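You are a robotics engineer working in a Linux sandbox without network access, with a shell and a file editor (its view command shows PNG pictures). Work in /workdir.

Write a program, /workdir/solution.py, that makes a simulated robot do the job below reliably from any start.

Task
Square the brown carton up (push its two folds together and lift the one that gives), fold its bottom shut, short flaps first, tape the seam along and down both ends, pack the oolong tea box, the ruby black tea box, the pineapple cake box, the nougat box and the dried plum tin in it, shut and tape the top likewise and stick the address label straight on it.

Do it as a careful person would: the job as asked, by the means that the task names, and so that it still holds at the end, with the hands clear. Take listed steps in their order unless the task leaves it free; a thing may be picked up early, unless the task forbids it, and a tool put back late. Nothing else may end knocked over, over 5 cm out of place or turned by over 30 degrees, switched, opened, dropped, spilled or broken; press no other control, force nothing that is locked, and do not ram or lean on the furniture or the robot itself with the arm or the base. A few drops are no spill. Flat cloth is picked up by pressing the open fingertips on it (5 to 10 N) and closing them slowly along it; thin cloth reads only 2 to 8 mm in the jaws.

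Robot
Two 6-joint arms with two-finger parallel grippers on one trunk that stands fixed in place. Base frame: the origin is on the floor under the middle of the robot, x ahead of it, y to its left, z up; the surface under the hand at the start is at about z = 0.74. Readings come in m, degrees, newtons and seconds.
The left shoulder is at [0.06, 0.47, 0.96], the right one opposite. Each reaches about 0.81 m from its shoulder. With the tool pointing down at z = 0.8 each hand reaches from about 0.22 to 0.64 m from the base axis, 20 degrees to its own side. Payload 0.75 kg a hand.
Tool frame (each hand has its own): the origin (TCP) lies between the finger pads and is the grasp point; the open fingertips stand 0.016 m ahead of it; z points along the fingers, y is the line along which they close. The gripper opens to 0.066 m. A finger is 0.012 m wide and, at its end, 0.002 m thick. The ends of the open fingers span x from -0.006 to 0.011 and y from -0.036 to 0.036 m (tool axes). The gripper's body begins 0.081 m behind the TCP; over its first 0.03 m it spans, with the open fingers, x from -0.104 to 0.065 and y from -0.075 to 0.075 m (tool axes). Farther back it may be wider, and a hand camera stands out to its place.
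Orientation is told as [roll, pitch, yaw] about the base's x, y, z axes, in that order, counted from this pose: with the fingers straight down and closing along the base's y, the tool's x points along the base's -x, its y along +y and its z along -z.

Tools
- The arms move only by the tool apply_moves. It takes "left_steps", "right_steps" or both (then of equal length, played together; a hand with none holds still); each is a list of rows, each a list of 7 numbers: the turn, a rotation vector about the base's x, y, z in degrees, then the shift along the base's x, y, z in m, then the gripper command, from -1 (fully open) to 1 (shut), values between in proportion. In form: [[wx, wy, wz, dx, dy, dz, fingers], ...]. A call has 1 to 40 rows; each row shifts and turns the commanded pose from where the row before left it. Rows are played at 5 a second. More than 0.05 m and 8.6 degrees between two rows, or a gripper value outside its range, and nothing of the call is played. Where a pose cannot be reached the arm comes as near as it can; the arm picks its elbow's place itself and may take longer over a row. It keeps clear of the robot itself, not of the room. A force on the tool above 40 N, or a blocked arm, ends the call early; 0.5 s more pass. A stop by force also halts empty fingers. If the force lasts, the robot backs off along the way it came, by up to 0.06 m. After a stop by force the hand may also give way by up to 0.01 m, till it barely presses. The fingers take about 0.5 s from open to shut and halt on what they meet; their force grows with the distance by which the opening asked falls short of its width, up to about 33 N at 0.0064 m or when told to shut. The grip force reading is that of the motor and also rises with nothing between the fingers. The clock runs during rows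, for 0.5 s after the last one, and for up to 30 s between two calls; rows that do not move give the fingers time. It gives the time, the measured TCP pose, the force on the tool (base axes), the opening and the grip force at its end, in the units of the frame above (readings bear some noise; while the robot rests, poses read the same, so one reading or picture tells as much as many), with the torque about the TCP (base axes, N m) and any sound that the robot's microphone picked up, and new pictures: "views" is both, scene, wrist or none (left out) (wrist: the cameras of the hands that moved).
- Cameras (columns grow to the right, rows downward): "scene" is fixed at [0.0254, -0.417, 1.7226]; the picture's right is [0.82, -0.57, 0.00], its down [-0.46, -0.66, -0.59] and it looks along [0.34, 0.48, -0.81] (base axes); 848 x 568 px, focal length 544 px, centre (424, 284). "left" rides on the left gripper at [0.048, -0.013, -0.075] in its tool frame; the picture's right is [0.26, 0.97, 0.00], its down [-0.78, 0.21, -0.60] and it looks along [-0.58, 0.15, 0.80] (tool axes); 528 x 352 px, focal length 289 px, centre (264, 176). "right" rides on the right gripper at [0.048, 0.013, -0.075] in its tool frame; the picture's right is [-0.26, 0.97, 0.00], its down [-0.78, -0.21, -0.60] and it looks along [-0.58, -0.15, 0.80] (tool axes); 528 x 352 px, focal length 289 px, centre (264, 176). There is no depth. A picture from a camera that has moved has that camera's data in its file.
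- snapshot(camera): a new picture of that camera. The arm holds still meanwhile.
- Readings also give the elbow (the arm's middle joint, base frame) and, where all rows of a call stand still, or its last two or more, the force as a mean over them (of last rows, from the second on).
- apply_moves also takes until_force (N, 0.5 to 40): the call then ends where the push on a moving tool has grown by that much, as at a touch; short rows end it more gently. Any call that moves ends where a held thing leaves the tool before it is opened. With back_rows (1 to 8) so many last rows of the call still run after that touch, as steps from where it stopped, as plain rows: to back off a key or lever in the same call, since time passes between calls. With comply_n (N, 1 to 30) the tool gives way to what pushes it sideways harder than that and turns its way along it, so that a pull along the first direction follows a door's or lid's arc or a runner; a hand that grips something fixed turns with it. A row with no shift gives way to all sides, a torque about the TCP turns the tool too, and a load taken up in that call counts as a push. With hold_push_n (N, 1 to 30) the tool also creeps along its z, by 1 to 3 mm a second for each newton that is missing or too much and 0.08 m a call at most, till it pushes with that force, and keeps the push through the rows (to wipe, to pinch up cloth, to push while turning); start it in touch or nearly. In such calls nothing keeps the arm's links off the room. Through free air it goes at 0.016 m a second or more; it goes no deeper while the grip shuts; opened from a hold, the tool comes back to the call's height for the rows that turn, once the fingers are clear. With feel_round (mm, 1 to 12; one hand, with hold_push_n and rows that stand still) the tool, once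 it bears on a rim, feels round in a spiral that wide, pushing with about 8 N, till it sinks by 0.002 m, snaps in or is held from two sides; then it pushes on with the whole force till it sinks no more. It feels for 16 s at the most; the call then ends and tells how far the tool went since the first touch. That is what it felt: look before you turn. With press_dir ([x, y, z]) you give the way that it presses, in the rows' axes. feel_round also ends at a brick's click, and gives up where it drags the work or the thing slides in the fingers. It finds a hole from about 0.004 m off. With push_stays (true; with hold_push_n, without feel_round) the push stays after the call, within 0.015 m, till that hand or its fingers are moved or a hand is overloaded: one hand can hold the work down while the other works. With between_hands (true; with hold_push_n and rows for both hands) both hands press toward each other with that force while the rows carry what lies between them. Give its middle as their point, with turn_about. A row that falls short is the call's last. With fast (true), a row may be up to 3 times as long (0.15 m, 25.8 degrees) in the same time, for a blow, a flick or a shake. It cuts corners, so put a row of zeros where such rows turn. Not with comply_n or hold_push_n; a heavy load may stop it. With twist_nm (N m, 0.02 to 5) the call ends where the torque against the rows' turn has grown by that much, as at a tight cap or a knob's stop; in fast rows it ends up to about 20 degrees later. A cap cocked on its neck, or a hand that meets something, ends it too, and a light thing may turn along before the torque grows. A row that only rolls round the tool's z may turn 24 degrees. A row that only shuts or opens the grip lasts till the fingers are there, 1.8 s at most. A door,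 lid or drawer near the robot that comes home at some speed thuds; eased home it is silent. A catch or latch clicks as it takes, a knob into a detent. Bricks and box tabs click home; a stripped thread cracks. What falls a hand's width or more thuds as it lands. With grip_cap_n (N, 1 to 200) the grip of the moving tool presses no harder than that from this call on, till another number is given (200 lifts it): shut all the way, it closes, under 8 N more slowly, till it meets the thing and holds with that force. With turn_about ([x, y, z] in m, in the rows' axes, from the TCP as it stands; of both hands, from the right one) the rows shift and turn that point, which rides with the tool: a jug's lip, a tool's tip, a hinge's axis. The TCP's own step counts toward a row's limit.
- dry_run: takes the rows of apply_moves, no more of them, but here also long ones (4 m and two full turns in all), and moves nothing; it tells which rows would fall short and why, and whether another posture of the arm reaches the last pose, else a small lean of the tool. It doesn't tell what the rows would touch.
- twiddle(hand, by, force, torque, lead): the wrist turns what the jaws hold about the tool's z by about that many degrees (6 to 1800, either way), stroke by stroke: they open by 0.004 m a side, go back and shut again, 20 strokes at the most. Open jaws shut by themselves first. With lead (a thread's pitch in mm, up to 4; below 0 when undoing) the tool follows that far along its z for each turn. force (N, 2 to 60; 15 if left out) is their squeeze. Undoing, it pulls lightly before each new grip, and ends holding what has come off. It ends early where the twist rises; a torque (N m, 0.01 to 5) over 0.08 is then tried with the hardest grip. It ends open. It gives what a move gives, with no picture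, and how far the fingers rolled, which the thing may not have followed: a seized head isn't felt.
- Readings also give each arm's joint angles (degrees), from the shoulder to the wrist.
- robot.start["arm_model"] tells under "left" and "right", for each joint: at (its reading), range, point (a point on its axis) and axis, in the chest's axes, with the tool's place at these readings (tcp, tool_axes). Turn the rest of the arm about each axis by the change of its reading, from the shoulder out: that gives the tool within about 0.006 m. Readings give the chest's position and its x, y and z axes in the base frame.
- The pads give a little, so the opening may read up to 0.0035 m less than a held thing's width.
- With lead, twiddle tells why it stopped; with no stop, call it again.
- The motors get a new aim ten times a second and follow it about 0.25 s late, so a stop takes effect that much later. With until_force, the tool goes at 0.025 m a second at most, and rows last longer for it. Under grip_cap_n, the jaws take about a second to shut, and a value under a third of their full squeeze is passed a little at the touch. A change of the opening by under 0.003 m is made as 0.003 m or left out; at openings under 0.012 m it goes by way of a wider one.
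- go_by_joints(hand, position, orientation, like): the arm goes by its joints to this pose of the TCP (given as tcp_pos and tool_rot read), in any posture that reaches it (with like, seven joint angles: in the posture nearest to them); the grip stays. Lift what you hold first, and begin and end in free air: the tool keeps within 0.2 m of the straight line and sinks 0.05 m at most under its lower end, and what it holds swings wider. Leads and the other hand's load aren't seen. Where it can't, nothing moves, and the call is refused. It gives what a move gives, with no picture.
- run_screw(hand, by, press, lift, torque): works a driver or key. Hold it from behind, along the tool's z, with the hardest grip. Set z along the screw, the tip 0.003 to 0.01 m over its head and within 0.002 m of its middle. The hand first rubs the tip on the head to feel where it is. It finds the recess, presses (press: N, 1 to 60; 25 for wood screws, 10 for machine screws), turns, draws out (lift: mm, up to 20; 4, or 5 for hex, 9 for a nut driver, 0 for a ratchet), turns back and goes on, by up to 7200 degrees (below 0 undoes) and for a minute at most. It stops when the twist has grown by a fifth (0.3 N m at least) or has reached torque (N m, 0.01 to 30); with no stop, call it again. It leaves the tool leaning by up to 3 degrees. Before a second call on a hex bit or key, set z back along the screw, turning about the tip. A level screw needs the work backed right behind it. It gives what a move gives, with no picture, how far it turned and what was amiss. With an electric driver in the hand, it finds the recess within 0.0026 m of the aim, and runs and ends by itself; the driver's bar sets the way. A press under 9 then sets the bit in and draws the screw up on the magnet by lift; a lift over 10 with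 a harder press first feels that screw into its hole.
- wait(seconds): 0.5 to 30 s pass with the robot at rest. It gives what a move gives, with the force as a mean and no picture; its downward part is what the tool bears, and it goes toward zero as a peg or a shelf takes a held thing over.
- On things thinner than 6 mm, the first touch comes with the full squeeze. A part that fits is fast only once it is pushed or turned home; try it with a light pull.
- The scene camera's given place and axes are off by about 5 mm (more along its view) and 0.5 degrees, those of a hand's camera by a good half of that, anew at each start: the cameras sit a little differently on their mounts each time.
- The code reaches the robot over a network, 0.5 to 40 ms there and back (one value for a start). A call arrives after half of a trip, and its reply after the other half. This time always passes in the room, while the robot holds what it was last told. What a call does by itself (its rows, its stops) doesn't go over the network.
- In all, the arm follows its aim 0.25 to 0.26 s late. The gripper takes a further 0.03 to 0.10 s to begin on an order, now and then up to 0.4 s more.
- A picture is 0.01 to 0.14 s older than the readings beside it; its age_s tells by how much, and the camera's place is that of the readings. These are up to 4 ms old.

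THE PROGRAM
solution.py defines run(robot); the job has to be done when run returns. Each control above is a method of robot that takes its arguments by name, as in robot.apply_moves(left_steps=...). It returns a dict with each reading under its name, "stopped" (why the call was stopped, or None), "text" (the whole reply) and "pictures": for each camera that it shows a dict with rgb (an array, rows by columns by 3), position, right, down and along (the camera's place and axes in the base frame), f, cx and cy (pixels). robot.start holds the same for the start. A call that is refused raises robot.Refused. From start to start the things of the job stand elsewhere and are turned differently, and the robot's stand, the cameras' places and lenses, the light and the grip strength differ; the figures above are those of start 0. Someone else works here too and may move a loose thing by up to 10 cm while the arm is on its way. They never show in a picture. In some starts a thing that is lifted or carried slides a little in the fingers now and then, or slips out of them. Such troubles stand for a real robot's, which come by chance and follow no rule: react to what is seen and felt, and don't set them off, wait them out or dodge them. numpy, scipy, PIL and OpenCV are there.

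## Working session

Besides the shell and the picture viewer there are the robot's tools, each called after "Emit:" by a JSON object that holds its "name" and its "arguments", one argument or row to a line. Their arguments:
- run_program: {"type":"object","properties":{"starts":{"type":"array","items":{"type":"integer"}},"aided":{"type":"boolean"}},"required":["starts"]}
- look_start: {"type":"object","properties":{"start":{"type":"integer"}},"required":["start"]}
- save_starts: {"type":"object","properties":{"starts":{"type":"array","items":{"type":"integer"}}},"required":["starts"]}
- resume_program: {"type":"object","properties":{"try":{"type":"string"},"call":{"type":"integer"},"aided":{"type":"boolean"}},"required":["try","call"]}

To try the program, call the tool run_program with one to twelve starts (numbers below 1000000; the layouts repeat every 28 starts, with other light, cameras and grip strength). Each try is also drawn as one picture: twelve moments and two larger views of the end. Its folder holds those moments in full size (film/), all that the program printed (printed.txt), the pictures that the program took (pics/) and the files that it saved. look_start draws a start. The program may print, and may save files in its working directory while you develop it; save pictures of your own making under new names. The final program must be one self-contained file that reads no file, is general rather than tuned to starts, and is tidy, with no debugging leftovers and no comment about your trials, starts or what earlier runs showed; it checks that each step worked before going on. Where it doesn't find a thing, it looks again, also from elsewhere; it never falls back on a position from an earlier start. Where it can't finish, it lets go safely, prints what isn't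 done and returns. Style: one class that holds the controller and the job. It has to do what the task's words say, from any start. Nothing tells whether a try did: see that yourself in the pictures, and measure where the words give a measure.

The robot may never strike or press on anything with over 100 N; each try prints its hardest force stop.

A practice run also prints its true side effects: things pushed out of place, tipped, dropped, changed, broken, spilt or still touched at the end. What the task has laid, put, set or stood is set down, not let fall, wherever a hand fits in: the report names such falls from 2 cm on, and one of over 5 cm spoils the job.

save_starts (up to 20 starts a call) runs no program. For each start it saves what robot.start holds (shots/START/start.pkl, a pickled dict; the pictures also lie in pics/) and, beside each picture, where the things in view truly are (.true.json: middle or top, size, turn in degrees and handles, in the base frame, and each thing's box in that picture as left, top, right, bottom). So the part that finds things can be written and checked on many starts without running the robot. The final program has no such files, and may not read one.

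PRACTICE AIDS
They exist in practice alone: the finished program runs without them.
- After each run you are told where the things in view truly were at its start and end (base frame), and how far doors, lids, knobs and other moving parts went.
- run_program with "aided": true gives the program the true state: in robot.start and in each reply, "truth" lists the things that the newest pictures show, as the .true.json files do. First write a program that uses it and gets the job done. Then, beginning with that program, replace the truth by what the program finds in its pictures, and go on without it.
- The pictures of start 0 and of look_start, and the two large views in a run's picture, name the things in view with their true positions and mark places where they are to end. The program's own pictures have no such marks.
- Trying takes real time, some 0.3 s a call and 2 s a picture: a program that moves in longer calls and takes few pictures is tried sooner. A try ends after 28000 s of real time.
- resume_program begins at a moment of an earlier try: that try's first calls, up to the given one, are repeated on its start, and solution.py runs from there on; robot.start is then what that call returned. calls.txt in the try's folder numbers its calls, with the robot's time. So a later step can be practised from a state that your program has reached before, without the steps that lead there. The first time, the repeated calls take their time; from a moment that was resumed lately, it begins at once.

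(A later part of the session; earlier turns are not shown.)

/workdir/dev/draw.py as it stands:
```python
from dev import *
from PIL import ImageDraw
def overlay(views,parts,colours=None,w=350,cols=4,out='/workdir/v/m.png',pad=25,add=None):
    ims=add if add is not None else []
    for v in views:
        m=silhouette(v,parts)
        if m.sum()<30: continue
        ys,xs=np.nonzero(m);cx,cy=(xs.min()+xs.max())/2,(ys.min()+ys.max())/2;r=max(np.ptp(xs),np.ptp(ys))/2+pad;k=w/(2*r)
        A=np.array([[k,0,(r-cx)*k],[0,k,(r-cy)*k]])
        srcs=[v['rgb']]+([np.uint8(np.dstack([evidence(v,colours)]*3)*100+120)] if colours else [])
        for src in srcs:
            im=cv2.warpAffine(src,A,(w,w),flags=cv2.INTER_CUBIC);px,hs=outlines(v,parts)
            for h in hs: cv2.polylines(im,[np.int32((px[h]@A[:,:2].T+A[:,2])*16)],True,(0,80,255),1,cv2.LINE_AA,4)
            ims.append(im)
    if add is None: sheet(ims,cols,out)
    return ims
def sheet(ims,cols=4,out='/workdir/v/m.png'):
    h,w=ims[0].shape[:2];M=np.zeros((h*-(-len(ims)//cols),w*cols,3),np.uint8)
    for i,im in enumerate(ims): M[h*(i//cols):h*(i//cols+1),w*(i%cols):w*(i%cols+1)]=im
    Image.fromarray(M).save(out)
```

View /workdir/v/m.png

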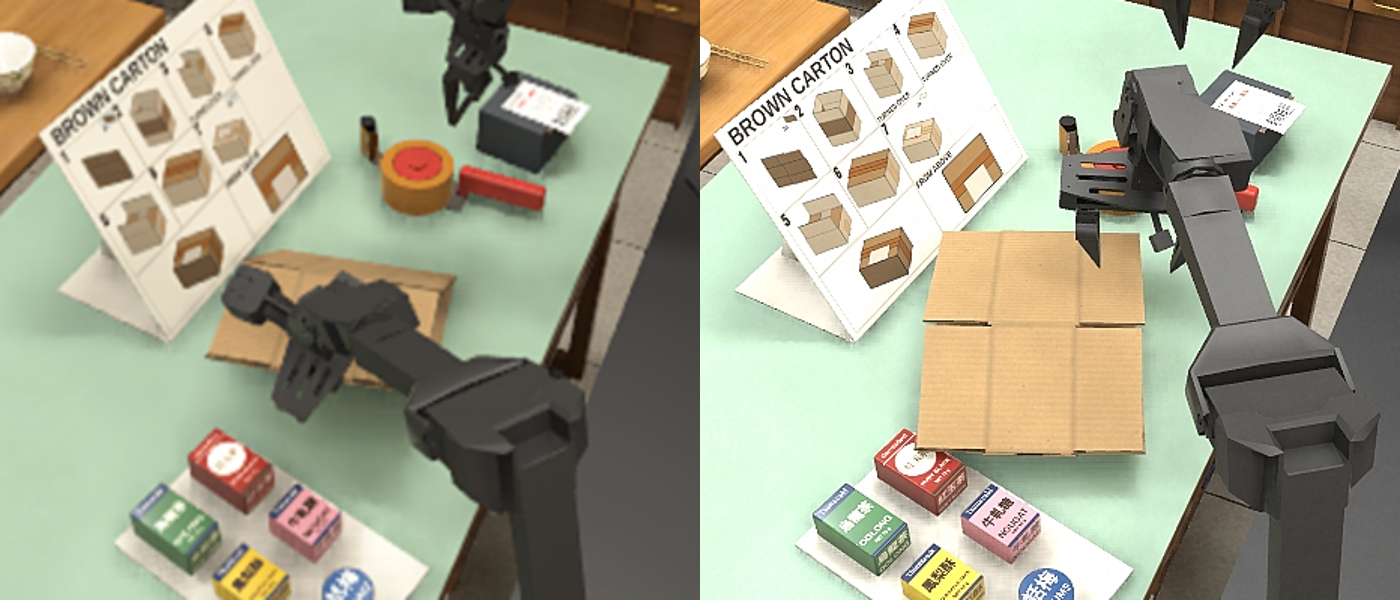

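```bash
cd /workdir; sed -n 156,300p runs/104_start135/out.txt | cut -c1-175; sed -n '1355,1361p;1262,1266p' dev/built.py
```

```text
   fit29 scarlet n2 (332,-185,5,2) q0.62 sd(1,1,0,1)
       fbf=90 rbf=90 
   fit30 scarlet n2 (332,-185,5,2) q0.62 sd(1,1,0,1)
[254] 314s approach r:(330,-184,842) e(-2,1,2) r(0,0,0) F(0,0,1) w45 
   fit31 scarlet n2 (331,-184,5,2) q0.58 sd(1,0,0,1)
   fit32 scarlet n2 (331,-184,5,2) q0.58 sd(1,0,0,1)
[261] 318s descend r:(332,-184,791) e(1,0,-1) r(0,0,0) F(1,1,3) w45 
[263] 319s descend r:(331,-184,780) e(0,0,0) r(0,0,0) F(1,0,2) w45 
[266] 326s take_gun r:(472,-173,951) e(-2,-1,-8) r(0,1,0) F(-6,-4,-4) w22 
[268] 327s take_gun r:(473,-172,1067) e(-1,-1,-12) r(-1,1,0) F(1,0,-8) w22 
[270] 329s take_gun r:(474,-169,1065) e(0,2,-14) r(-1,1,0) F(5,5,-3) w22 
[272] 333s looks r:(410,-307,1166) e(5,-2,-9) r(-1,1,0) F(1,0,-8) w22 
   fit33 maroon n3 (-22,0,-19,0,-4) q0.46 sd(0,0,1,0,1)
   fit34 maroon n3 (-22,0,-17,0,-4) q0.48 sd(0,0,0,0,1)
   in hand (87,-32,226)
       GUN (33,-214,967) phi=47 bank=5 skew=4 | b=-21 p=-1.6 in(87,-37,228)
[278] 337s take_gun r:(473,-171,1071) e(-1,0,-7) r(0,1,0) F(-2,-5,-5) w22 
       GUN (209,-261,865) phi=90 bank=32 skew=1 | b=-35 p=-1.2 in(140,-39,200)
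[280] 341s looks r:(404,-305,1164) e(3,-2,-8) r(-1,0,0) F(2,1,-8) w22 
       GUN (-14,-214,962) phi=48 bank=-3 skew=-2 | b=-34 p=-1.4 in(136,-37,203)
   fit35 maroon n3 (-34,0,-15,0,-4) q0.65 sd(0,0,0,0,1)
       GUN (-14,-214,962) phi=48 bank=-3 skew=-2 | b=-34 p=-1.4 in(136,-37,203)
   fit36 maroon n3 (-34,0,-15,0,-4) q0.65 sd(0,0,0,0,1)
       GUN (-14,-214,962) phi=48 bank=-3 skew=-2 | b=-34 p=-1.4 in(136,-37,203)
   in hand (132,-32,200)
       GUN (-14,-213,963) phi=47 bank=-3 skew=-2 | b=-34 p=-1.0 in(136,-35,203)
[286] 345s hover r:(385,-82,1150) e(0,0,-8) r(-1,0,0) F(-4,-4,-8) w22 
       GUN (-4,-2,941) phi=50 bank=-0 skew=-1 | b=-34 p=-1.2 in(134,-38,203)
  [290] !! heard: rip
[290] 348s roll r:(384,-79,1136) e(0,-2,22) r(4,-1,-2) F(1,-1,10) w22 
       GUN (4,6,930) phi=49 bank=1 skew=1 | b=-35 p=1.6 in(136,-27,204)
  [292] !! heard: rip
[292] 350s roll r:(380,-120,1121) e(-1,1,17) r(4,0,-2) F(3,5,5) w22 
       GUN (0,-16,929) phi=44 bank=1 skew=2 | b=-33 p=3.0 in(132,-21,207)
  [294] !! heard: rip, rip
[294] 353s roll r:(388,-203,1084) e(1,-2,12) r(3,1,-2) F(4,3,4) w23 
       GUN (4,-63,929) phi=31 bank=1 skew=2 | b=-33 p=4.5 in(131,-15,207)
  [296] !! heard: rip, rip
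[296] 357s roll r:(389,-274,1060) e(1,-1,3) r(-1,-1,0) F(3,1,-3) w22 
       GUN (6,-154,880) phi=39 bank=2 skew=3 | b=-31 p=-5.1 in(124,-54,208)
[298] 359s roll r:(388,-295,1032) e(0,-3,0) r(-1,0,0) F(1,2,-1) w22 
       GUN (-2,-150,879) phi=31 bank=0 skew=3 | b=-31 p=-5.7 in(126,-56,206)
[300] 360s tack l:(376,126,968) e(-1,-2,0) r(0,0,0) F(0,0,-3) w66 
       GUN (-2,-150,879) phi=31 bank=-0 skew=3 | b=-31 p=-5.5 in(126,-56,206)
[303] 363s tape_right_end l:(371,202,880) e(-2,-2,0) r(0,0,0) F(2,1,1) w66 
       GUN (1,-149,880) phi=30 bank=0 skew=4 | b=-31 p=-5.4 in(125,-55,206)
[305] 364s tape_right_end l:(374,179,882) e(-1,-1,2) r(0,0,0) F(-4,1,2) w66 
       carton(308,42,866,-88,90) GUN (2,-144,879) phi=30 bank=0 skew=3 | b=-31 p=-5.3 in(125,-55,207)
[307] 366s roll r:(389,-280,1030) e(0,-2,0) r(-1,0,0) F(-5,-2,-4) w22 
       GUN (1,-126,880) phi=30 bank=-0 skew=2 | b=-31 p=-5.4 in(126,-55,207)
  [309] !! heard: rip
[309] 367s roll r:(390,-271,1029) e(5,-11,-3) r(-3,-2,-1) F(0,-10,-1) w23 
       carton(311,45,866,-88,90) GUN (9,-123,877) phi=31 bank=2 skew=3 | b=-31 p=-6.9 in(124,-61,206)
[311] 368s tape_right_end 
       carton(307,46,866,-88,90) GUN (3,-124,871) phi=31 bank=1 skew=4 | b=-31 p=-7.1 in(125,-62,206)
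[313] 370s roll r:(379,-268,1045) e(4,-8,-9) r(-4,-2,-1) F(2,-7,-9) w23 
       carton(302,45,875,-88,90) GUN (5,-124,888) phi=32 bank=2 skew=3 | b=-31 p=-7.6 in(123,-63,206)
[315] 372s roll r:(378,-269,1028) e(3,-9,-3) r(-3,-2,-1) F(0,-8,-1) w23 
       carton(301,46,867,-88,90) GUN (5,-125,872) phi=31 bank=3 skew=2 | b=-31 p=-7.5 in(124,-64,205)
[317] 374s roll r:(378,-269,1003) e(4,-9,-3) r(-3,-2,-1) F(1,-8,0) w23 
       GUN (3,-124,848) phi=31 bank=3 skew=1 | b=-32 p=-7.9 in(125,-65,204)
[319] 378s roll r:(373,-174,1094) e(6,-11,6) r(-2,-3,0) F(-3,-13,-2) w24 
       carton(303,47,866,-89,90) GUN (2,-132,864) phi=62 bank=5 skew=-6 | b=-34 p=-8.5 in(129,-67,201)
  [321] !! heard: snap
[321] 380s roll r:(379,-248,1061) e(3,-2,-1) r(-1,0,0) F(5,2,-3) w23 
       carton(301,42,866,-88,90) GUN (-2,-136,869) phi=44 bank=4 skew=-3 | b=-33 p=-7.2 in(128,-62,204)
[323] 383s tape_right_end 
       GUN (19,-207,964) phi=48 bank=3 skew=-2 | b=-33 p=-8.5 in(128,-66,203)
[326] 386s push_box 
       GUN (-6,-370,969) phi=48 bank=3 skew=1 | b=-33 p=-8.2 in(131,-64,202)
[328] 390s push_box l:(381,19,880) e(-1,0,0) r(0,0,0) F(-4,4,1) w66 
       carton(309,-113,866,-92,90) GUN (7,-211,970) phi=48 bank=3 skew=-3 | b=-33 p=-8.2 in(131,-64,202)
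[330] 392s push_box l:(381,54,989) e(-1,-1,-1) r(0,0,0) F(0,0,-4) w66 
       GUN (7,-210,972) phi=47 bank=3 skew=-3 | b=-33 p=-7.7 in(132,-62,202)
   fit37 card n2 (387,-110,-2,92,86,87,87,90) q0.81 sd(0,1,0,1,2,2,3,6)
       GUN (9,-211,971) phi=48 bank=3 skew=-2 | b=-33 p=-8.1 in(131,-63,202)
   fit38 card n2 (387,-110,-2,92,86,87,87,90) q0.80 sd(0,1,0,1,2,2,3,6)
       GUN (9,-211,971) phi=48 bank=3 skew=-2 | b=-33 p=-8.1 in(131,-63,202)
[336] 398s looks r:(371,-471,1170) e(0,-4,-1) r(-1,0,-1) F(5,-4,-2) w23 
       GUN (7,-211,967) phi=48 bank=3 skew=-0 | b=-33 p=-8.2 in(130,-64,202)
   fit39 maroon n3 (-33,-6,-17,-1,-3) q0.53 sd(0,0,0,0,1)
       GUN (7,-211,967) phi=48 bank=3 skew=-0 | b=-33 p=-8.2 in(130,-64,202)
   fit40 maroon n3 (-28,-7,-16,-1,-5) q0.54 sd(0,0,0,0,0)
       GUN (7,-211,967) phi=48 bank=3 skew=-0 | b=-33 p=-8.2 in(130,-64,202)
   in hand (107,-59,210)
       GUN (7,-211,967) phi=48 bank=3 skew=-0 | b=-33 p=-8.2 in(130,-64,202)
[343] 404s strip l:(340,-41,941) e(0,-2,18) r(-1,-1,0) F(-2,4,12) w19 
       carton(311,-114,866,-92,90) GUN (5,-210,966) phi=48 bank=3 skew=0 | b=-32 p=-8.2 in(129,-64,203)
[345] 409s hover r:(421,-48,1163) e(32,-36,49) r(1,-8,-1) F(9,-18,13) w30 
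       carton(307,-114,866,-92,90) ftf=2 GUN (-6,68,932) phi=84 bank=-10 skew=-26 | b=-52 p=-19.8 in(157,-106,137)
  [348] !! stopped in row 1 (right hand): the force on the tool passed its limit at 43 N (the readings are from after the stop); the commanded pose is now the measured one
# trying again: stopped in row 1 (right hand): the force on the tool passed its limit at 43 N (the readings are from after the stop); the commanded pose is now the measured on
#   line [1688, 1402, 1359, 1288, 699, 686]
       GUN (-8,67,934) phi=83 bank=-11 skew=-23 | b=-52 p=-17.8 in(154,-98,138)
[350] 413s withdraw l:(307,-19,1047) e(0,-5,27) r(-4,0,2) F(0,0,-4) w20 
       GUN (24,136,935) phi=65 bank=-2 skew=-2 | b=-38 p=-1.4 in(141,-39,181)
  swing left (-73,9,99,58,35,-31)
[353] 416s withdraw r:(385,-13,1147) e(-35,35,-33) r(2,7,0) F(-5,-8,-9) w22 
       GUN (-38,173,928) phi=64 bank=-9 skew=-3 | b=-38 p=-1.5 in(142,-38,181)
  swing right (55,13,56,-18,68,64)
   fit41 card n2 (384,-111,-1,92,83,87,83,90) q0.69 sd(1,1,0,1,2,6,2,6)
       Ktf=-1 GUN (23,135,972) phi=65 bank=0 skew=-3 | b=-37 p=-1.5 in(143,-39,187)
   fit42 card n2 (384,-111,-1,92,83,87,83,90) q0.68 sd(1,1,0,1,2,6,2,6)
       GUN (23,135,972) phi=65 bank=0 skew=-3 | b=-37 p=-1.5 in(143,-39,187)
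[360] 427s hover r:(364,-459,1030) e(-1,2,-1) r(-1,0,0) F(1,0,-2) w22 
[365] 432s tape_right_end l:(383,40,880) e(-3,0,1) r(0,0,0) F(1,0,2) w66 
[367] 434s tape_right_end l:(385,15,881) e(-1,0,1) r(0,0,0) F(-3,4,2) w66 
       carton(307,-116,866,-93,90) 
[369] 436s roll r:(366,-446,1028) e(1,-2,-2) r(1,0,0) F(5,-4,-5) w22 
[371] 437s roll r:(363,-433,1028) e(1,-8,-4) r(-1,0,0) F(2,-12,-4) w23 
       carton(308,-112,867,-94,90) 
[373] 442s tape_right_end 
       carton(309,64,866,-94,90) 
[375] 443s roll r:(366,-254,1044) e(3,-2,-10) r(-1,0,0) F(1,-3,-9) w23 
       carton(306,65,873,-94,90) 
[377] 445s roll r:(366,-255,1025) e(3,-3,-6) r(-1,-1,0) F(0,-7,0) w23 
       carton(308,65,866,-94,90) 
[379] 447s roll r:(364,-255,1000) e(3,-3,-5) r(-1,-1,0) F(0,-6,0) w23 
[381] 451s roll r:(366,-162,1080) e(5,-7,-9) r(-2,0,0) F(-3,-10,-4) w23 
       ftf=0 
[383] 454s roll r:(370,-239,1052) e(3,0,-11) r(-1,2,0) F(5,3,-4) w23 
       carton(309,62,866,-93,90) 
[385] 457s tape_right_end 
[387] 459s put_gun_back r:(536,-170,1057) e(-1,-4,-14) r(0,2,-1) F(-6,-6,-7) w22 
  [389] !! stopped in row 20 (right hand): the force on the tool passed its limit at 49 N (the readings are from after the stop); the commanded pose is now the measured one
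[389] 464s put_gun_back r:(404,-170,972) e(0,0,0) r(0,0,0) F(-3,-2,-1) w23 
# trying again: stopped in row 20 (right hand): the force on the tool passed its limit at 49 N (the readings are from after the stop); the commanded pose is now the measured o
#   line [1688, 1236, 1265, 655, 686]
[392] 467s withdraw r:(407,-169,1118) e(3,1,-2) r(1,1,-2) F(-4,-4,-7) w22 
  swing right (47,-4,86,-15,65,38)
[395] 470s put_gun_back r:(535,-168,1062) e(-2,-1,-9) r(0,1,0) F(-6,-5,-6) w22 
  [397] !! stopped in row 21 (right hand): the force on the tool passed its limit at 54 N (the readings are from after the stop); the commanded pose is now the measured one
[397] 474s put_gun_back r:(407,-171,974) e(0,0,0) r(0,0,0) F(-3,-3,-1) w22 
# trying again: stopped in row 21 (right hand): the force on the tool passed its limit at 54 N (the readings are from after the stop); the commanded pose is now the measured o
#   line [1688, 1236, 1265, 655, 686]
[400] 478s withdraw r:(412,-167,1117) e(5,4,-3) r(0,0,0) F(-4,-4,-7) w22 
  swing right (47,-4,87,-16,63,37)
[403] 480s put_gun_back r:(536,-168,1064) e(-2,-1,-7) r(-1,1,0) F(-5,-4,-6) w22 
  [405] !! stopped in row 20 (right hand): the force on the tool passed its limit at 50 N (the readings are from after the stop); the commanded pose is now the measured one
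[405] 485s put_gun_back r:(409,-172,974) e(0,0,0) r(0,0,0) F(-1,0,-1) w22 
# trying again: stopped in row 20 (right hand): the force on the tool passed its limit at 50 N (the readings are from after the stop); the commanded pose is now the measured o
#   line [1688, 1236, 1265, 655, 686]
[408] 488s withdraw r:(411,-170,1117) e(2,2,-3) r(0,0,0) F(-2,-3,-8) w22 
  swing right (46,-4,87,-16,63,37)
[411] 491s put_gun_back r:(536,-170,1064) e(-1,-3,-7) r(-1,1,0) F(-5,-5,-6) w22 
            self.push_box_back()
        self.slid[2] = 0.011
        self.move(right=self.leaning(self.gun_home, 15, self.swivel, 0.08))
        self.move(right=[self.leaning(self.gun_home, 15 + 75 * k, self.swivel + (80 - self.swivel) * k, 0.002)
                         for k in np.linspace(0, 1, 6)], speed=0.07)
        if self.covered[0]:
            self.hover((0, 0.06, 45), (END - 0.006, 0.04, 46))
            self.roll((END - 0.004, DECK, 46, PLAY), (0.08, DECK, 46, PLAY))
        else:
            self.hover((0, 0.06, 45), (END + 0.04, 0.05, 45), (END + 0.04, 0, 50), (END + 0.038, -0.042, 70))
            self.aside = aside - 0.005
            self.roll((SIDING, -0.042, 78, PLAY), (SIDING, -0.005, 70, PLAY), (SIDING + 0.004, 0.007, 60, PLAY),
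```

```bash
cd /workdir; cat dev/vf.py; python3 dev/vf.py 104_start135 39 40; for d in runs/097_* runs/104_* runs/10[12]_*; do echo $d $(grep -A0 "maroon" $d/out.txt | sed -E 's/.*n[0-9] \(([-0-9]+),[-0-9]+,([-0-9]+).*q0\.([0-9]+).*/\1:\3:\3/' | head -0) ; grep -E "maroon|   in hand" -A1 $d/out.txt | grep -vE "^--" | awk '/maroon/{split($4,a,/[(,]/); printf "%s/%s ", a[2], substr($5,4)} /in hand/{f=1;next} f&&/GUN/{match($0,/b=-?[0-9]+/); printf "[%s]  ", substr($0,RSTART,RLENGTH); f=0}'; echo; done
```

```text
"""vf.py run fitnumbers... [e] : overlays of saved fits"""
import sys,glob;sys.path.insert(0,'/workdir/dev')
from draw import *
d=sorted(glob.glob(f'/workdir/runs/{sys.argv[1]}*'),key=len)[0];ims=[];ev='e' in sys.argv
for n in [a for a in sys.argv[2:] if a.isdigit()]:
    f=pickle.load(open(f'{d}/fit{int(n):03d}.pkl','rb'));overlay(f['views'],f['parts'],f['colours'] if ev else None,add=ims,w=int(os.environ.get('W',330)),pad=int(os.environ.get('PAD',25)))
sheet(ims,int(os.environ.get('C',4)))
runs/097_start34
-24/35 -16/43 [b=-16]  -28/51 -28/51 [b=-28]  -26/40 -26/40 [b=-27]  
runs/097_start35
-27/61 -27/61 [b=-27]  -31/59 -31/59 [b=-31]  -28/46 -28/46 [b=-29]  -25/50 -25/51 [b=-25]  -31/47 -31/49 [b=-30]  -28/36 -30/48 [b=-29]  -27/52 -27/52 [b=-26]  
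runs/097_start38
-21/27 -13/39 [b=-14]  -32/55 -32/55 [b=-33]  -33/29 -28/41 [b=-32]  -22/29 -13/45 [b=-13]  -37/56 -37/56 [b=-39]  -38/40 -35/44 [b=-36]  -30/51 -30/51 [b=-31]  
runs/097_start39
-33/56 -33/56 [b=-33]  -30/44 -26/38 [b=-30]  -29/51 -29/50 [b=-31]  -26/39 -26/37 [b=-28]  
runs/097_start41
-31/55 -31/55 [b=-31]  -33/41 -29/44 [b=-30]  -29/53 -29/53 [b=-29]  -28/39 -24/46 [b=-28]  
runs/097_start45
-30/53 -30/52 [b=-29]  -30/37 -28/43 [b=-28]  -32/54 -32/53 [b=-32]  -29/40 -29/46 [b=-30]  
runs/097_start46
-22/51 -22/56 [b=-21]  -30/53 -30/54 [b=-30]  -28/49 -28/49 [b=-28]  
runs/097_start47
-21/36 -17/43 [b=-16]  -38/64 -38/65 [b=-39]  -34/50 -34/51 [b=-38]  -21/24 -13/40 [b=-13]  -29/56 -31/52 [b=-31]  -30/29 -25/36 [b=-29]  
runs/097_start48
-18/44 -18/44 [b=-19]  -32/66 -32/66 [b=-32]  -29/52 -29/52 [b=-30]  
runs/097_start49
-30/56 -30/57 [b=-29]  -29/48 -27/44 [b=-28]  -27/67 -27/67 [b=-27]  -30/56 -30/56 [b=-29]  -29/29 -27/46 [b=-26]  
runs/097_start52
-24/51 -24/50 [b=-22]  -28/59 -28/59 [b=-27]  -26/45 -26/44 [b=-25]  -20/45 -18/50 [b=-17]  -35/64 -35/64 [b=-34]  -33/60 -33/60 [b=-33]  -30/59 -30/59 [b=-29]  
runs/097_start53

runs/104_start114
-25/48 -24/48 [b=-23]  -30/53 -30/55 [b=-29]  -26/42 -26/42 [b=-28]  
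runs/104_start116
-25/38 -21/50 [b=-21]  -29/51 -29/52 [b=-29]  -27/40 -27/40 [b=-28]  
runs/104_start118

runs/104_start133

runs/104_start135
-22/46 -22/48 [b=-21]  -34/65 -34/65 [b=-34]  -33/53 -28/54 [b=-33]  -21/50 -21/51 [b=-20]  -34/61 -34/57 [b=-36]  -35/52 -34/48 [b=-36]  
runs/101_start44
-24/50 -24/52 [b=-23]  -38/63 -39/59 [b=-39]  -37/47 -37/48 [b=-38]  -23/47 -24/51 [b=-24]  -33/56 -33/58 [b=-34]  -33/53 -33/53 [b=-34]  
runs/101_start57
-27/48 -27/44 [b=-26]  -28/49 -28/49 [b=-27]  -25/35 -25/36 [b=-25]  
runs/102_start57
-24/49 -24/48 [b=-23]  -28/47 -29/46 [b=-27]  -26/32 -26/34 [b=-26]  -20/48 -20/47 [b=-20]  -30/51 -30/52 [b=-30]  -29/53 -29/52 [b=-30]  
```

View /workdir/v/m.png

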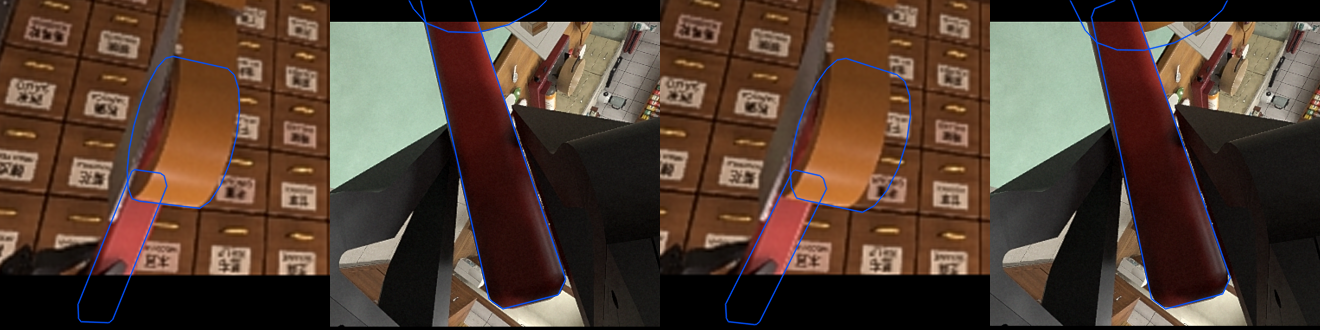

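```bash
cd /workdir; ls; wc -l src/*.py; cat src/c_ctl.py
```

```text
build.sh
crop.py
dev
keep
last.sh
mont.py
pics
runs
shots
show.sh
solution.py
src
start0
v
  257 src/a_head.py
   96 src/b_vision.py
  216 src/b_wfit.py
  305 src/c_ctl.py
  238 src/d_square.py
  296 src/e_fold.py
  265 src/f_pack.py
   49 src/g_work.py
 1722 total
class Job:
    """The controller and the job. Poses are true ones; the joints' zero errors are taken out here."""

    def __init__(self, robot):
        self.robot = robot
        self.reading = robot.start
        self.zero = {hand: np.zeros(6) for hand in HANDS}
        self.trim = {hand: np.zeros(6) for hand in HANDS}
        self.heading = {hand: np.zeros(6) for hand in HANDS}
        self.opening = {hand: OPEN for hand in HANDS}
        self.sent = {hand: self.read_pose(hand) for hand in HANDS}
        self.plan = {hand: self.joints(hand) for hand in HANDS}
        self.mount, self.gains, self.heard, self.adrift = {}, {}, [], set(HANDS)
        self.load, self.origin, self.label_place = dict.fromkeys(HANDS), {}, None
        self.legs = self.bent = self.tacked = self.gun_used = False

    # ------------------------------------------------------------------ motion

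    def call(self, name, **arguments):
        try:
            reply = getattr(self.robot, name)(**arguments)
        except self.robot.Refused as refusal:
            raise Trouble(str(refusal)) from refusal
        if "time_s" in reply:
            self.reading = reply
            self.heard += re.findall(r"\w+", "".join(re.findall(r"heard:(.*)", reply["text"])))
        return reply

    @staticmethod
    def joint_signs(hand):
        return MIRROR if hand == "left" else np.ones(6)

    def read_pose(self, hand):
        rotation = Rotation.from_euler("xyz", self.reading[hand + "_tool_rot"], degrees=True)
        return pose(self.reading[hand + "_tcp_pos"], rotation.as_matrix() @ DOWN[:3, :3])

    def joints(self, hand):
        rough = np.delete(self.reading[hand + "_joint angles"], 2) * self.joint_signs(hand)
        fine = follow(hand, rough, [self.read_pose(hand)])[0][0]
        return (fine if np.abs(fine - rough).max() < 1 else rough) + self.zero[hand]

    def where(self, hand):
        return forward(hand, self.joints(hand))

    def aim(self, hand):
        return forward(hand, self.plan[hand])

    def lag(self, hand):
        return self.where(hand)[:3, 3] - self.aim(hand)[:3, 3]

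    def width(self, hand):
        return self.reading[hand + "_gripper_width"]

    def command(self, hand, q, previous):
        """The pose to ask for so that the soft, rubbing joints come to rest at the angles q."""
        moving = np.abs(q - previous) > 0.01
        self.heading[hand] = np.where(moving, np.sign(q - previous), self.heading[hand])
        torque = gravity_torques(hand, q)
        lead = self.heading[hand] * (FRICTION + FRICTION_PER_NM * np.abs(torque)) - SAG_PER_NM * torque
        return forward(hand, q - self.zero[hand] + lead + self.trim[hand])

    def pressing(self, hand, T, force):
        """The pose to go to so that the fingers' end, held back at T, presses with this force."""
        q = follow(hand, self.plan[hand], subdivide(self.aim(hand), [T]))[0][-1]
        _, axes, points = links(hand, q)
        return forward(hand, q + YIELD_PER_NM * (np.cross(axes, apply(T, 0.016 * Z) - points) @ force))

    def move(self, left=None, right=None, speed=0.12, spin=30.0, dwell=0, **options):
        """Takes the hands through their poses in step."""
        goals = {hand: [g] if isinstance(g, np.ndarray) else list(g)
                 for hand, g in zip(HANDS, (left, right)) if g is not None}
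        paths = {hand: [self.aim(hand)] for hand in goals}
        for leg in range(max(map(len, goals.values()))):
            starts = {hand: path[-1] for hand, path in paths.items()}
            steps = {hand: difference(starts[hand], g[min(leg, len(g) - 1)]) for hand, g in goals.items()}
            seconds = max(max(np.linalg.norm(s[:3]) / spin, np.linalg.norm(s[3:]) / speed) for s in steps.values())
            n = int(5 * seconds) + 1
            for hand, path in paths.items():
                path += [advanced(starts[hand], steps[hand] * k / n) for k in range(1, n + 1)]
        angles = {}
        for hand, path in paths.items():
            angles[hand], room = follow(hand, self.plan[hand], path[1:])
            if room < -3:
                raise Trouble(f"the {hand} hand cannot reach")
            angles[hand] += angles[hand][-1:] * dwell
        self.play(angles, **options)

    def play(self, angles, **options):
        """Plays joint angles as rows, splitting what is too long for one row."""
        marks = {hand: [(self.sent[hand], self.plan[hand])] for hand in angles}
        for row in zip(*angles.values()):
            row = {hand: (marks[hand][-1][1], q) for hand, q in zip(angles, row)}
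            for part in np.linspace(0, 1, 2 + int(max(np.abs(b - a).max() for a, b in row.values()) / 12))[1:]:
                ends = {hand: a + part * (b - a) for hand, (a, b) in row.items()}
                starts = {hand: marks[hand][-1] for hand in row}
                steps = {hand: difference(starts[hand][0], self.command(hand, q, starts[hand][1]))
                         for hand, q in ends.items()}
                n = 1 + int(max(max(np.linalg.norm(s[:3]) / 8.4, np.linalg.norm(s[3:]) / 0.049) for s in steps.values()))
                for hand, q in ends.items():
                    marks[hand] += [(advanced(starts[hand][0], steps[hand] * k / n), q) for k in range(1, n + 1)]
        for first in range(0, len(next(iter(marks.values()))) - 1, 40):
            parts = {hand: m[first:first + 41] for hand, m in marks.items()}
            rows = {hand + "_steps": [[*difference(a[0], b[0]).tolist(), 1 - 2 * self.opening[hand] / OPEN]
                                      for a, b in zip(part, part[1:])] for hand, part in parts.items()}
            reply = self.call("apply_moves", **rows, **options)
            for hand, part in parts.items():
                self.sent[hand], self.plan[hand] = part[-1]
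                if f"({hand} hand): the held thing left" in (reply["stopped"] or ""):
                    self.load[hand] = None
            short = {hand for hand in parts if f"{hand} hand out of reach" in reply["text"]}
            self.adrift |= short
            astray = [hand for hand in parts if np.abs(self.joints(hand) - self.plan[hand]).max() > 40
                      or hand in short and np.linalg.norm(self.lag(hand)) > 0.03]
            if reply["stopped"] or astray:
                for hand in parts:
                    self.sent[hand], self.plan[hand] = self.read_pose(hand), self.joints(hand)
                raise Trouble(reply["stopped"] or f"the {astray[0]} hand is out of reach")

    def settle(self, *hands, at=(0, 0, 0), within=0.002):
        """Trims the commands until this point of hands in free air rests where it is meant to."""
        for _ in range(3):
            off = [hand for hand in hands if np.linalg.norm(apply(self.where(hand), at) - apply(self.aim(hand), at)) > within]
            if not off:
                return
            for hand in off:
                error = np.clip(self.plan[hand] - self.joints(hand), -2, 2)
                lagging = (error * self.heading[hand] >= 0) | (np.abs(error) < 0.1)
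                self.trim[hand] = self.trim[hand] + np.where(lagging, error, 0.5 * error)
                self.heading[hand] = np.where(lagging, self.heading[hand], np.sign(error))
            self.play({hand: [self.plan[hand]] for hand in off})
            hands = [hand for hand in hands if hand not in self.adrift]

    def descend(self, hand, T, depth):
        """Lowers the open fingers to T, and makes sure on the way, at this much short of it, that nothing is in their way."""
        self.move(**{hand: T @ shift(z=-depth)}, speed=0.05)
        if self.lag(hand)[2] > 0.008:
            raise Trouble("the fingers came down on something")
        self.move(**{hand: T}, speed=0.05)

    def touch_down(self, poses):
        """Lowers the fingers until they meet the table, about at these poses. Returns how much higher they meet it."""
        falling = poses
        for height in np.arange(0.008, -0.006, -0.0015):
            self.move(**{hand: shift(z=height) @ T for hand, T in falling.items()}, speed=0.04)
            falling = {hand: T for hand, T in falling.items() if self.reading[hand + "_force"][2] < 6}
            if not falling:
                break
        return {hand: self.where(hand)[2, 3] - T[2, 3] for hand, T in poses.items()}

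    def jaws(self, left=None, right=None, **options):
        openings = {hand: o for hand, o in zip(HANDS, (left, right)) if o is not None}
        self.opening.update(openings)
        self.play({hand: [self.plan[hand]] * (3 if all(openings.values()) else 8) for hand in openings}, **options)

    def swing(self, hand, q):
        """Goes by the joints to the angles q."""
        self.trim[hand] = np.zeros(6)
        goal = self.command(hand, q, self.plan[hand])
        euler = Rotation.from_matrix(goal[:3, :3] @ DOWN[:3, :3].T).as_euler("xyz", degrees=True)
        self.call("go_by_joints", hand=hand, position=goal[:3, 3].tolist(), orientation=euler.tolist(),
                  like=np.insert(q * self.joint_signs(hand), 2, 0).tolist())
        self.sent[hand], self.plan[hand] = goal, q
        self.adrift.discard(hand)

    def refresh(self, hand):
        """Drops the trim of a hand in free air, and makes its command known again if a row was cut short."""
        self.trim[hand] = np.zeros(6)
        if hand in self.adrift:
            with contextlib.suppress(Trouble):
                self.swing(hand, self.plan[hand])

    def glide(self, left=None, right=None, **options):
        """Takes the arms evenly to these joint angles (the right arm's are given as the left one's mirror image)."""
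        goals = {hand: mirrored(hand, q) for hand, q in zip(HANDS, (left, right)) if q is not None}
        n = 2 + int(max(np.abs(q - self.plan[hand]).max() for hand, q in goals.items()) / 8)
        self.play({hand: [*np.linspace(self.plan[hand], q, n)[1:], q, q] for hand, q in goals.items()}, **options)

    def travel(self, left=None, right=None):
        """Takes the hands through free air to their paths' first poses, in postures that suit the rest."""
        straight = {}
        for hand, path in zip(HANDS, (left, right)):
            if path is not None:
                self.refresh(hand)
                q, most = best_posture(hand, path)
                if room_along(hand, self.plan[hand], path) > min(6, most - 1):
                    straight[hand] = path[0]
                    continue
                try:
                    self.swing(hand, q)
                except Trouble:
                    self.swing(hand, mirrored(hand, REST))
                    self.swing(hand, np.r_[mirrored(hand, REST)[:3], q[3:]])
                    self.glide(**{hand: mirrored(hand, q)})
        if straight:
            self.move(**straight, speed=0.2, spin=38)

    def park(self, *hands):
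        self.travel(**{hand: [forward(hand, mirrored(hand, REST))] for hand in hands})

    def withdraw(self, hands=HANDS):
        """Lets go of the carton, lifts the hands with what they carry, and takes up their commands anew."""
        for hand in hands:
            with contextlib.suppress(Trouble):
                if not self.load[hand] and self.opening[hand] == 0 and self.width(hand) > 0.0008:
                    self.jaws(**{hand: min(self.width(hand) + 0.012, OPEN)})
        for hand in hands:
            T, q = self.aim(hand), self.plan[hand]
            back = T if self.load[hand] or T[2, 2] < -0.8 else T @ shift(z=-0.05)
            rise = max(0.02, (1.12 if self.load[hand] == "tape gun" else 1.02) - back[2, 3])
            ways = [[start, pose(part * rise * Z - inward * bearing(q[0], 0)) @ start]
                    for part in (1, 0.7, 0.4) for inward in (0, 0.04, 0.08) for start in (back, T)]
            with contextlib.suppress(Trouble):
                self.move(**{hand: easiest(hand, ways, list, q)}, speed=0.08)
            with contextlib.suppress(Trouble):
                self.swing(hand, self.plan[hand] - (0, 3 + 130 * max(0, 1 - self.aim(hand)[2, 3]), 0, 0, 0, 0))

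    # ------------------------------------------------------------------ seeing

    def view(self, camera):
        picture = self.call("snapshot", camera=camera)["pictures"][camera]
        if camera not in self.mount:
            carrier = self.read_pose(camera) if camera in HANDS else pose()
            self.mount[camera] = inverse(carrier) @ camera_pose(picture)
        view = dict(camera=camera, rgb=balanced(picture["rgb"], self.gains.get(camera, np.ones(3))), f=picture["f"],
                    pose=self.mount[camera], centre=vec(picture["cx"], picture["cy"]) - 0.5)
        if camera in HANDS:
            view.update(joints=self.joints(camera), pose=self.where(camera) @ self.mount[camera])
        return view

    def survey(self):
        self.glide(REST, REST)
        views = []
        for k in range(len(SURVEY)):
            self.glide(SURVEY[k], SURVEY[k ^ 1])
            views += [self.view(hand) for hand in HANDS]
        self.glide(REST, REST)
        return views + [self.view("scene")]

    def calibrate(self, views):
        """Finds the joints' zero errors and the cameras' true places from pictures of the room."""
        def unpack(errors):
            parts = errors.reshape(5, 6)
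            return (dict(zip(HANDS, parts[3:])),
                    {name: advanced(self.mount[name], e) for name, e in zip((*HANDS, "scene"), parts)})

        def cameras(errors):
            zero, mount = unpack(errors)
            return [forward(v["camera"], v["joints"] + zero[v["camera"]]) @ mount[v["camera"]]
                    if "joints" in v else mount["scene"] for v in views]

        errors = bundle(views, cameras, SPREAD)
        gains = {camera: balance([view for view in views if view["camera"] == camera]) for camera in self.mount}
        for view, T in zip(views, cameras(errors)):
            view.update(pose=T, rgb=balanced(view["rgb"], gains[view["camera"]]))
        self.gains = {camera: self.gains.get(camera, 1) * gain for camera, gain in gains.items()}
        zero, self.mount = unpack(errors)
        for hand in HANDS:
            self.zero[hand], self.plan[hand] = self.zero[hand] + zero[hand], self.plan[hand] + zero[hand]

    def watching(self, hand, target, distance, pitch, swerve=0):
        """A pose from which the hand's camera sees the target clear of the fingers."""
        azimuth = np.degrees(np.arctan2(target[1] - 0.47 * SIDE[hand], target[0] - 0.06)) + swerve
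        along, right = bearing(azimuth, pitch - 10), bearing(azimuth + 90, 0)
        camera = pose(target - distance * bearing(azimuth, pitch), np.column_stack([right, np.cross(along, right), along]))
        return camera @ inverse(self.mount[hand])

    def looks(self, target, hands=HANDS, distance=0.45):
        """Yields more and more views of the target, from ever new places. The right hand keeps out of the scene's view."""
        views = []
        for pitch, swerve, more in ((54, 0, 0), (64, 25, -0.03), (48, -25, 0.03)):
            poses = {}
            for hand, back in itertools.product(hands, (2, 1, 0)):
                aside = swerve if hand == "left" else 25 - swerve
                path = [self.watching(hand, target, distance + more + 0.03 * back, pitch - 7 * back, aside)]
                if best_posture(hand, path)[1] > 3:
                    poses[hand] = path
            if poses:
                self.opening.update({hand: OPEN for hand in poses if not self.load[hand]})
                self.travel(**poses)
                self.jaws(**{hand: self.opening[hand] for hand in poses})
            views = views + [self.view(camera) for camera in (*poses, "scene")]
            yield views

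    def locate(self, name, looks, colours, shape, guess, spread, within=0.003, least=0.5):
        """Fits the shape to views, taking further ones until it fits well and its first values are certain."""
        for more, views in enumerate(looks):
            for widen in (1, 2.5, 5)[:2 + more]:
                values, share, doubt = max((fit(views, colours, shape, guess, widen * np.array(spread), search)
                                            for search in (False, True)), key=lambda found: found[1])
                if share > least and doubt[:2].max() < within:
                    return values
        raise Trouble(f"the {name} is not to be seen")

    def approach(self, place, hovering, see):
        """Hovers by a thing and looks again, until it lies where it was last seen. Returns its pose."""
        for _ in range(4):
            poses = hovering(place)
            self.move(**poses)
            self.settle(*poses)
            before, place = place, see([[self.view(camera) for camera in (*poses, "scene")]], place)
            if np.linalg.norm(difference(before, place)[3:]) < 0.008:
                return place
            self.move(**{hand: shift(z=0.03) @ T for hand, T in poses.items()})
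        raise Trouble("the thing does not stay where it is seen")
```

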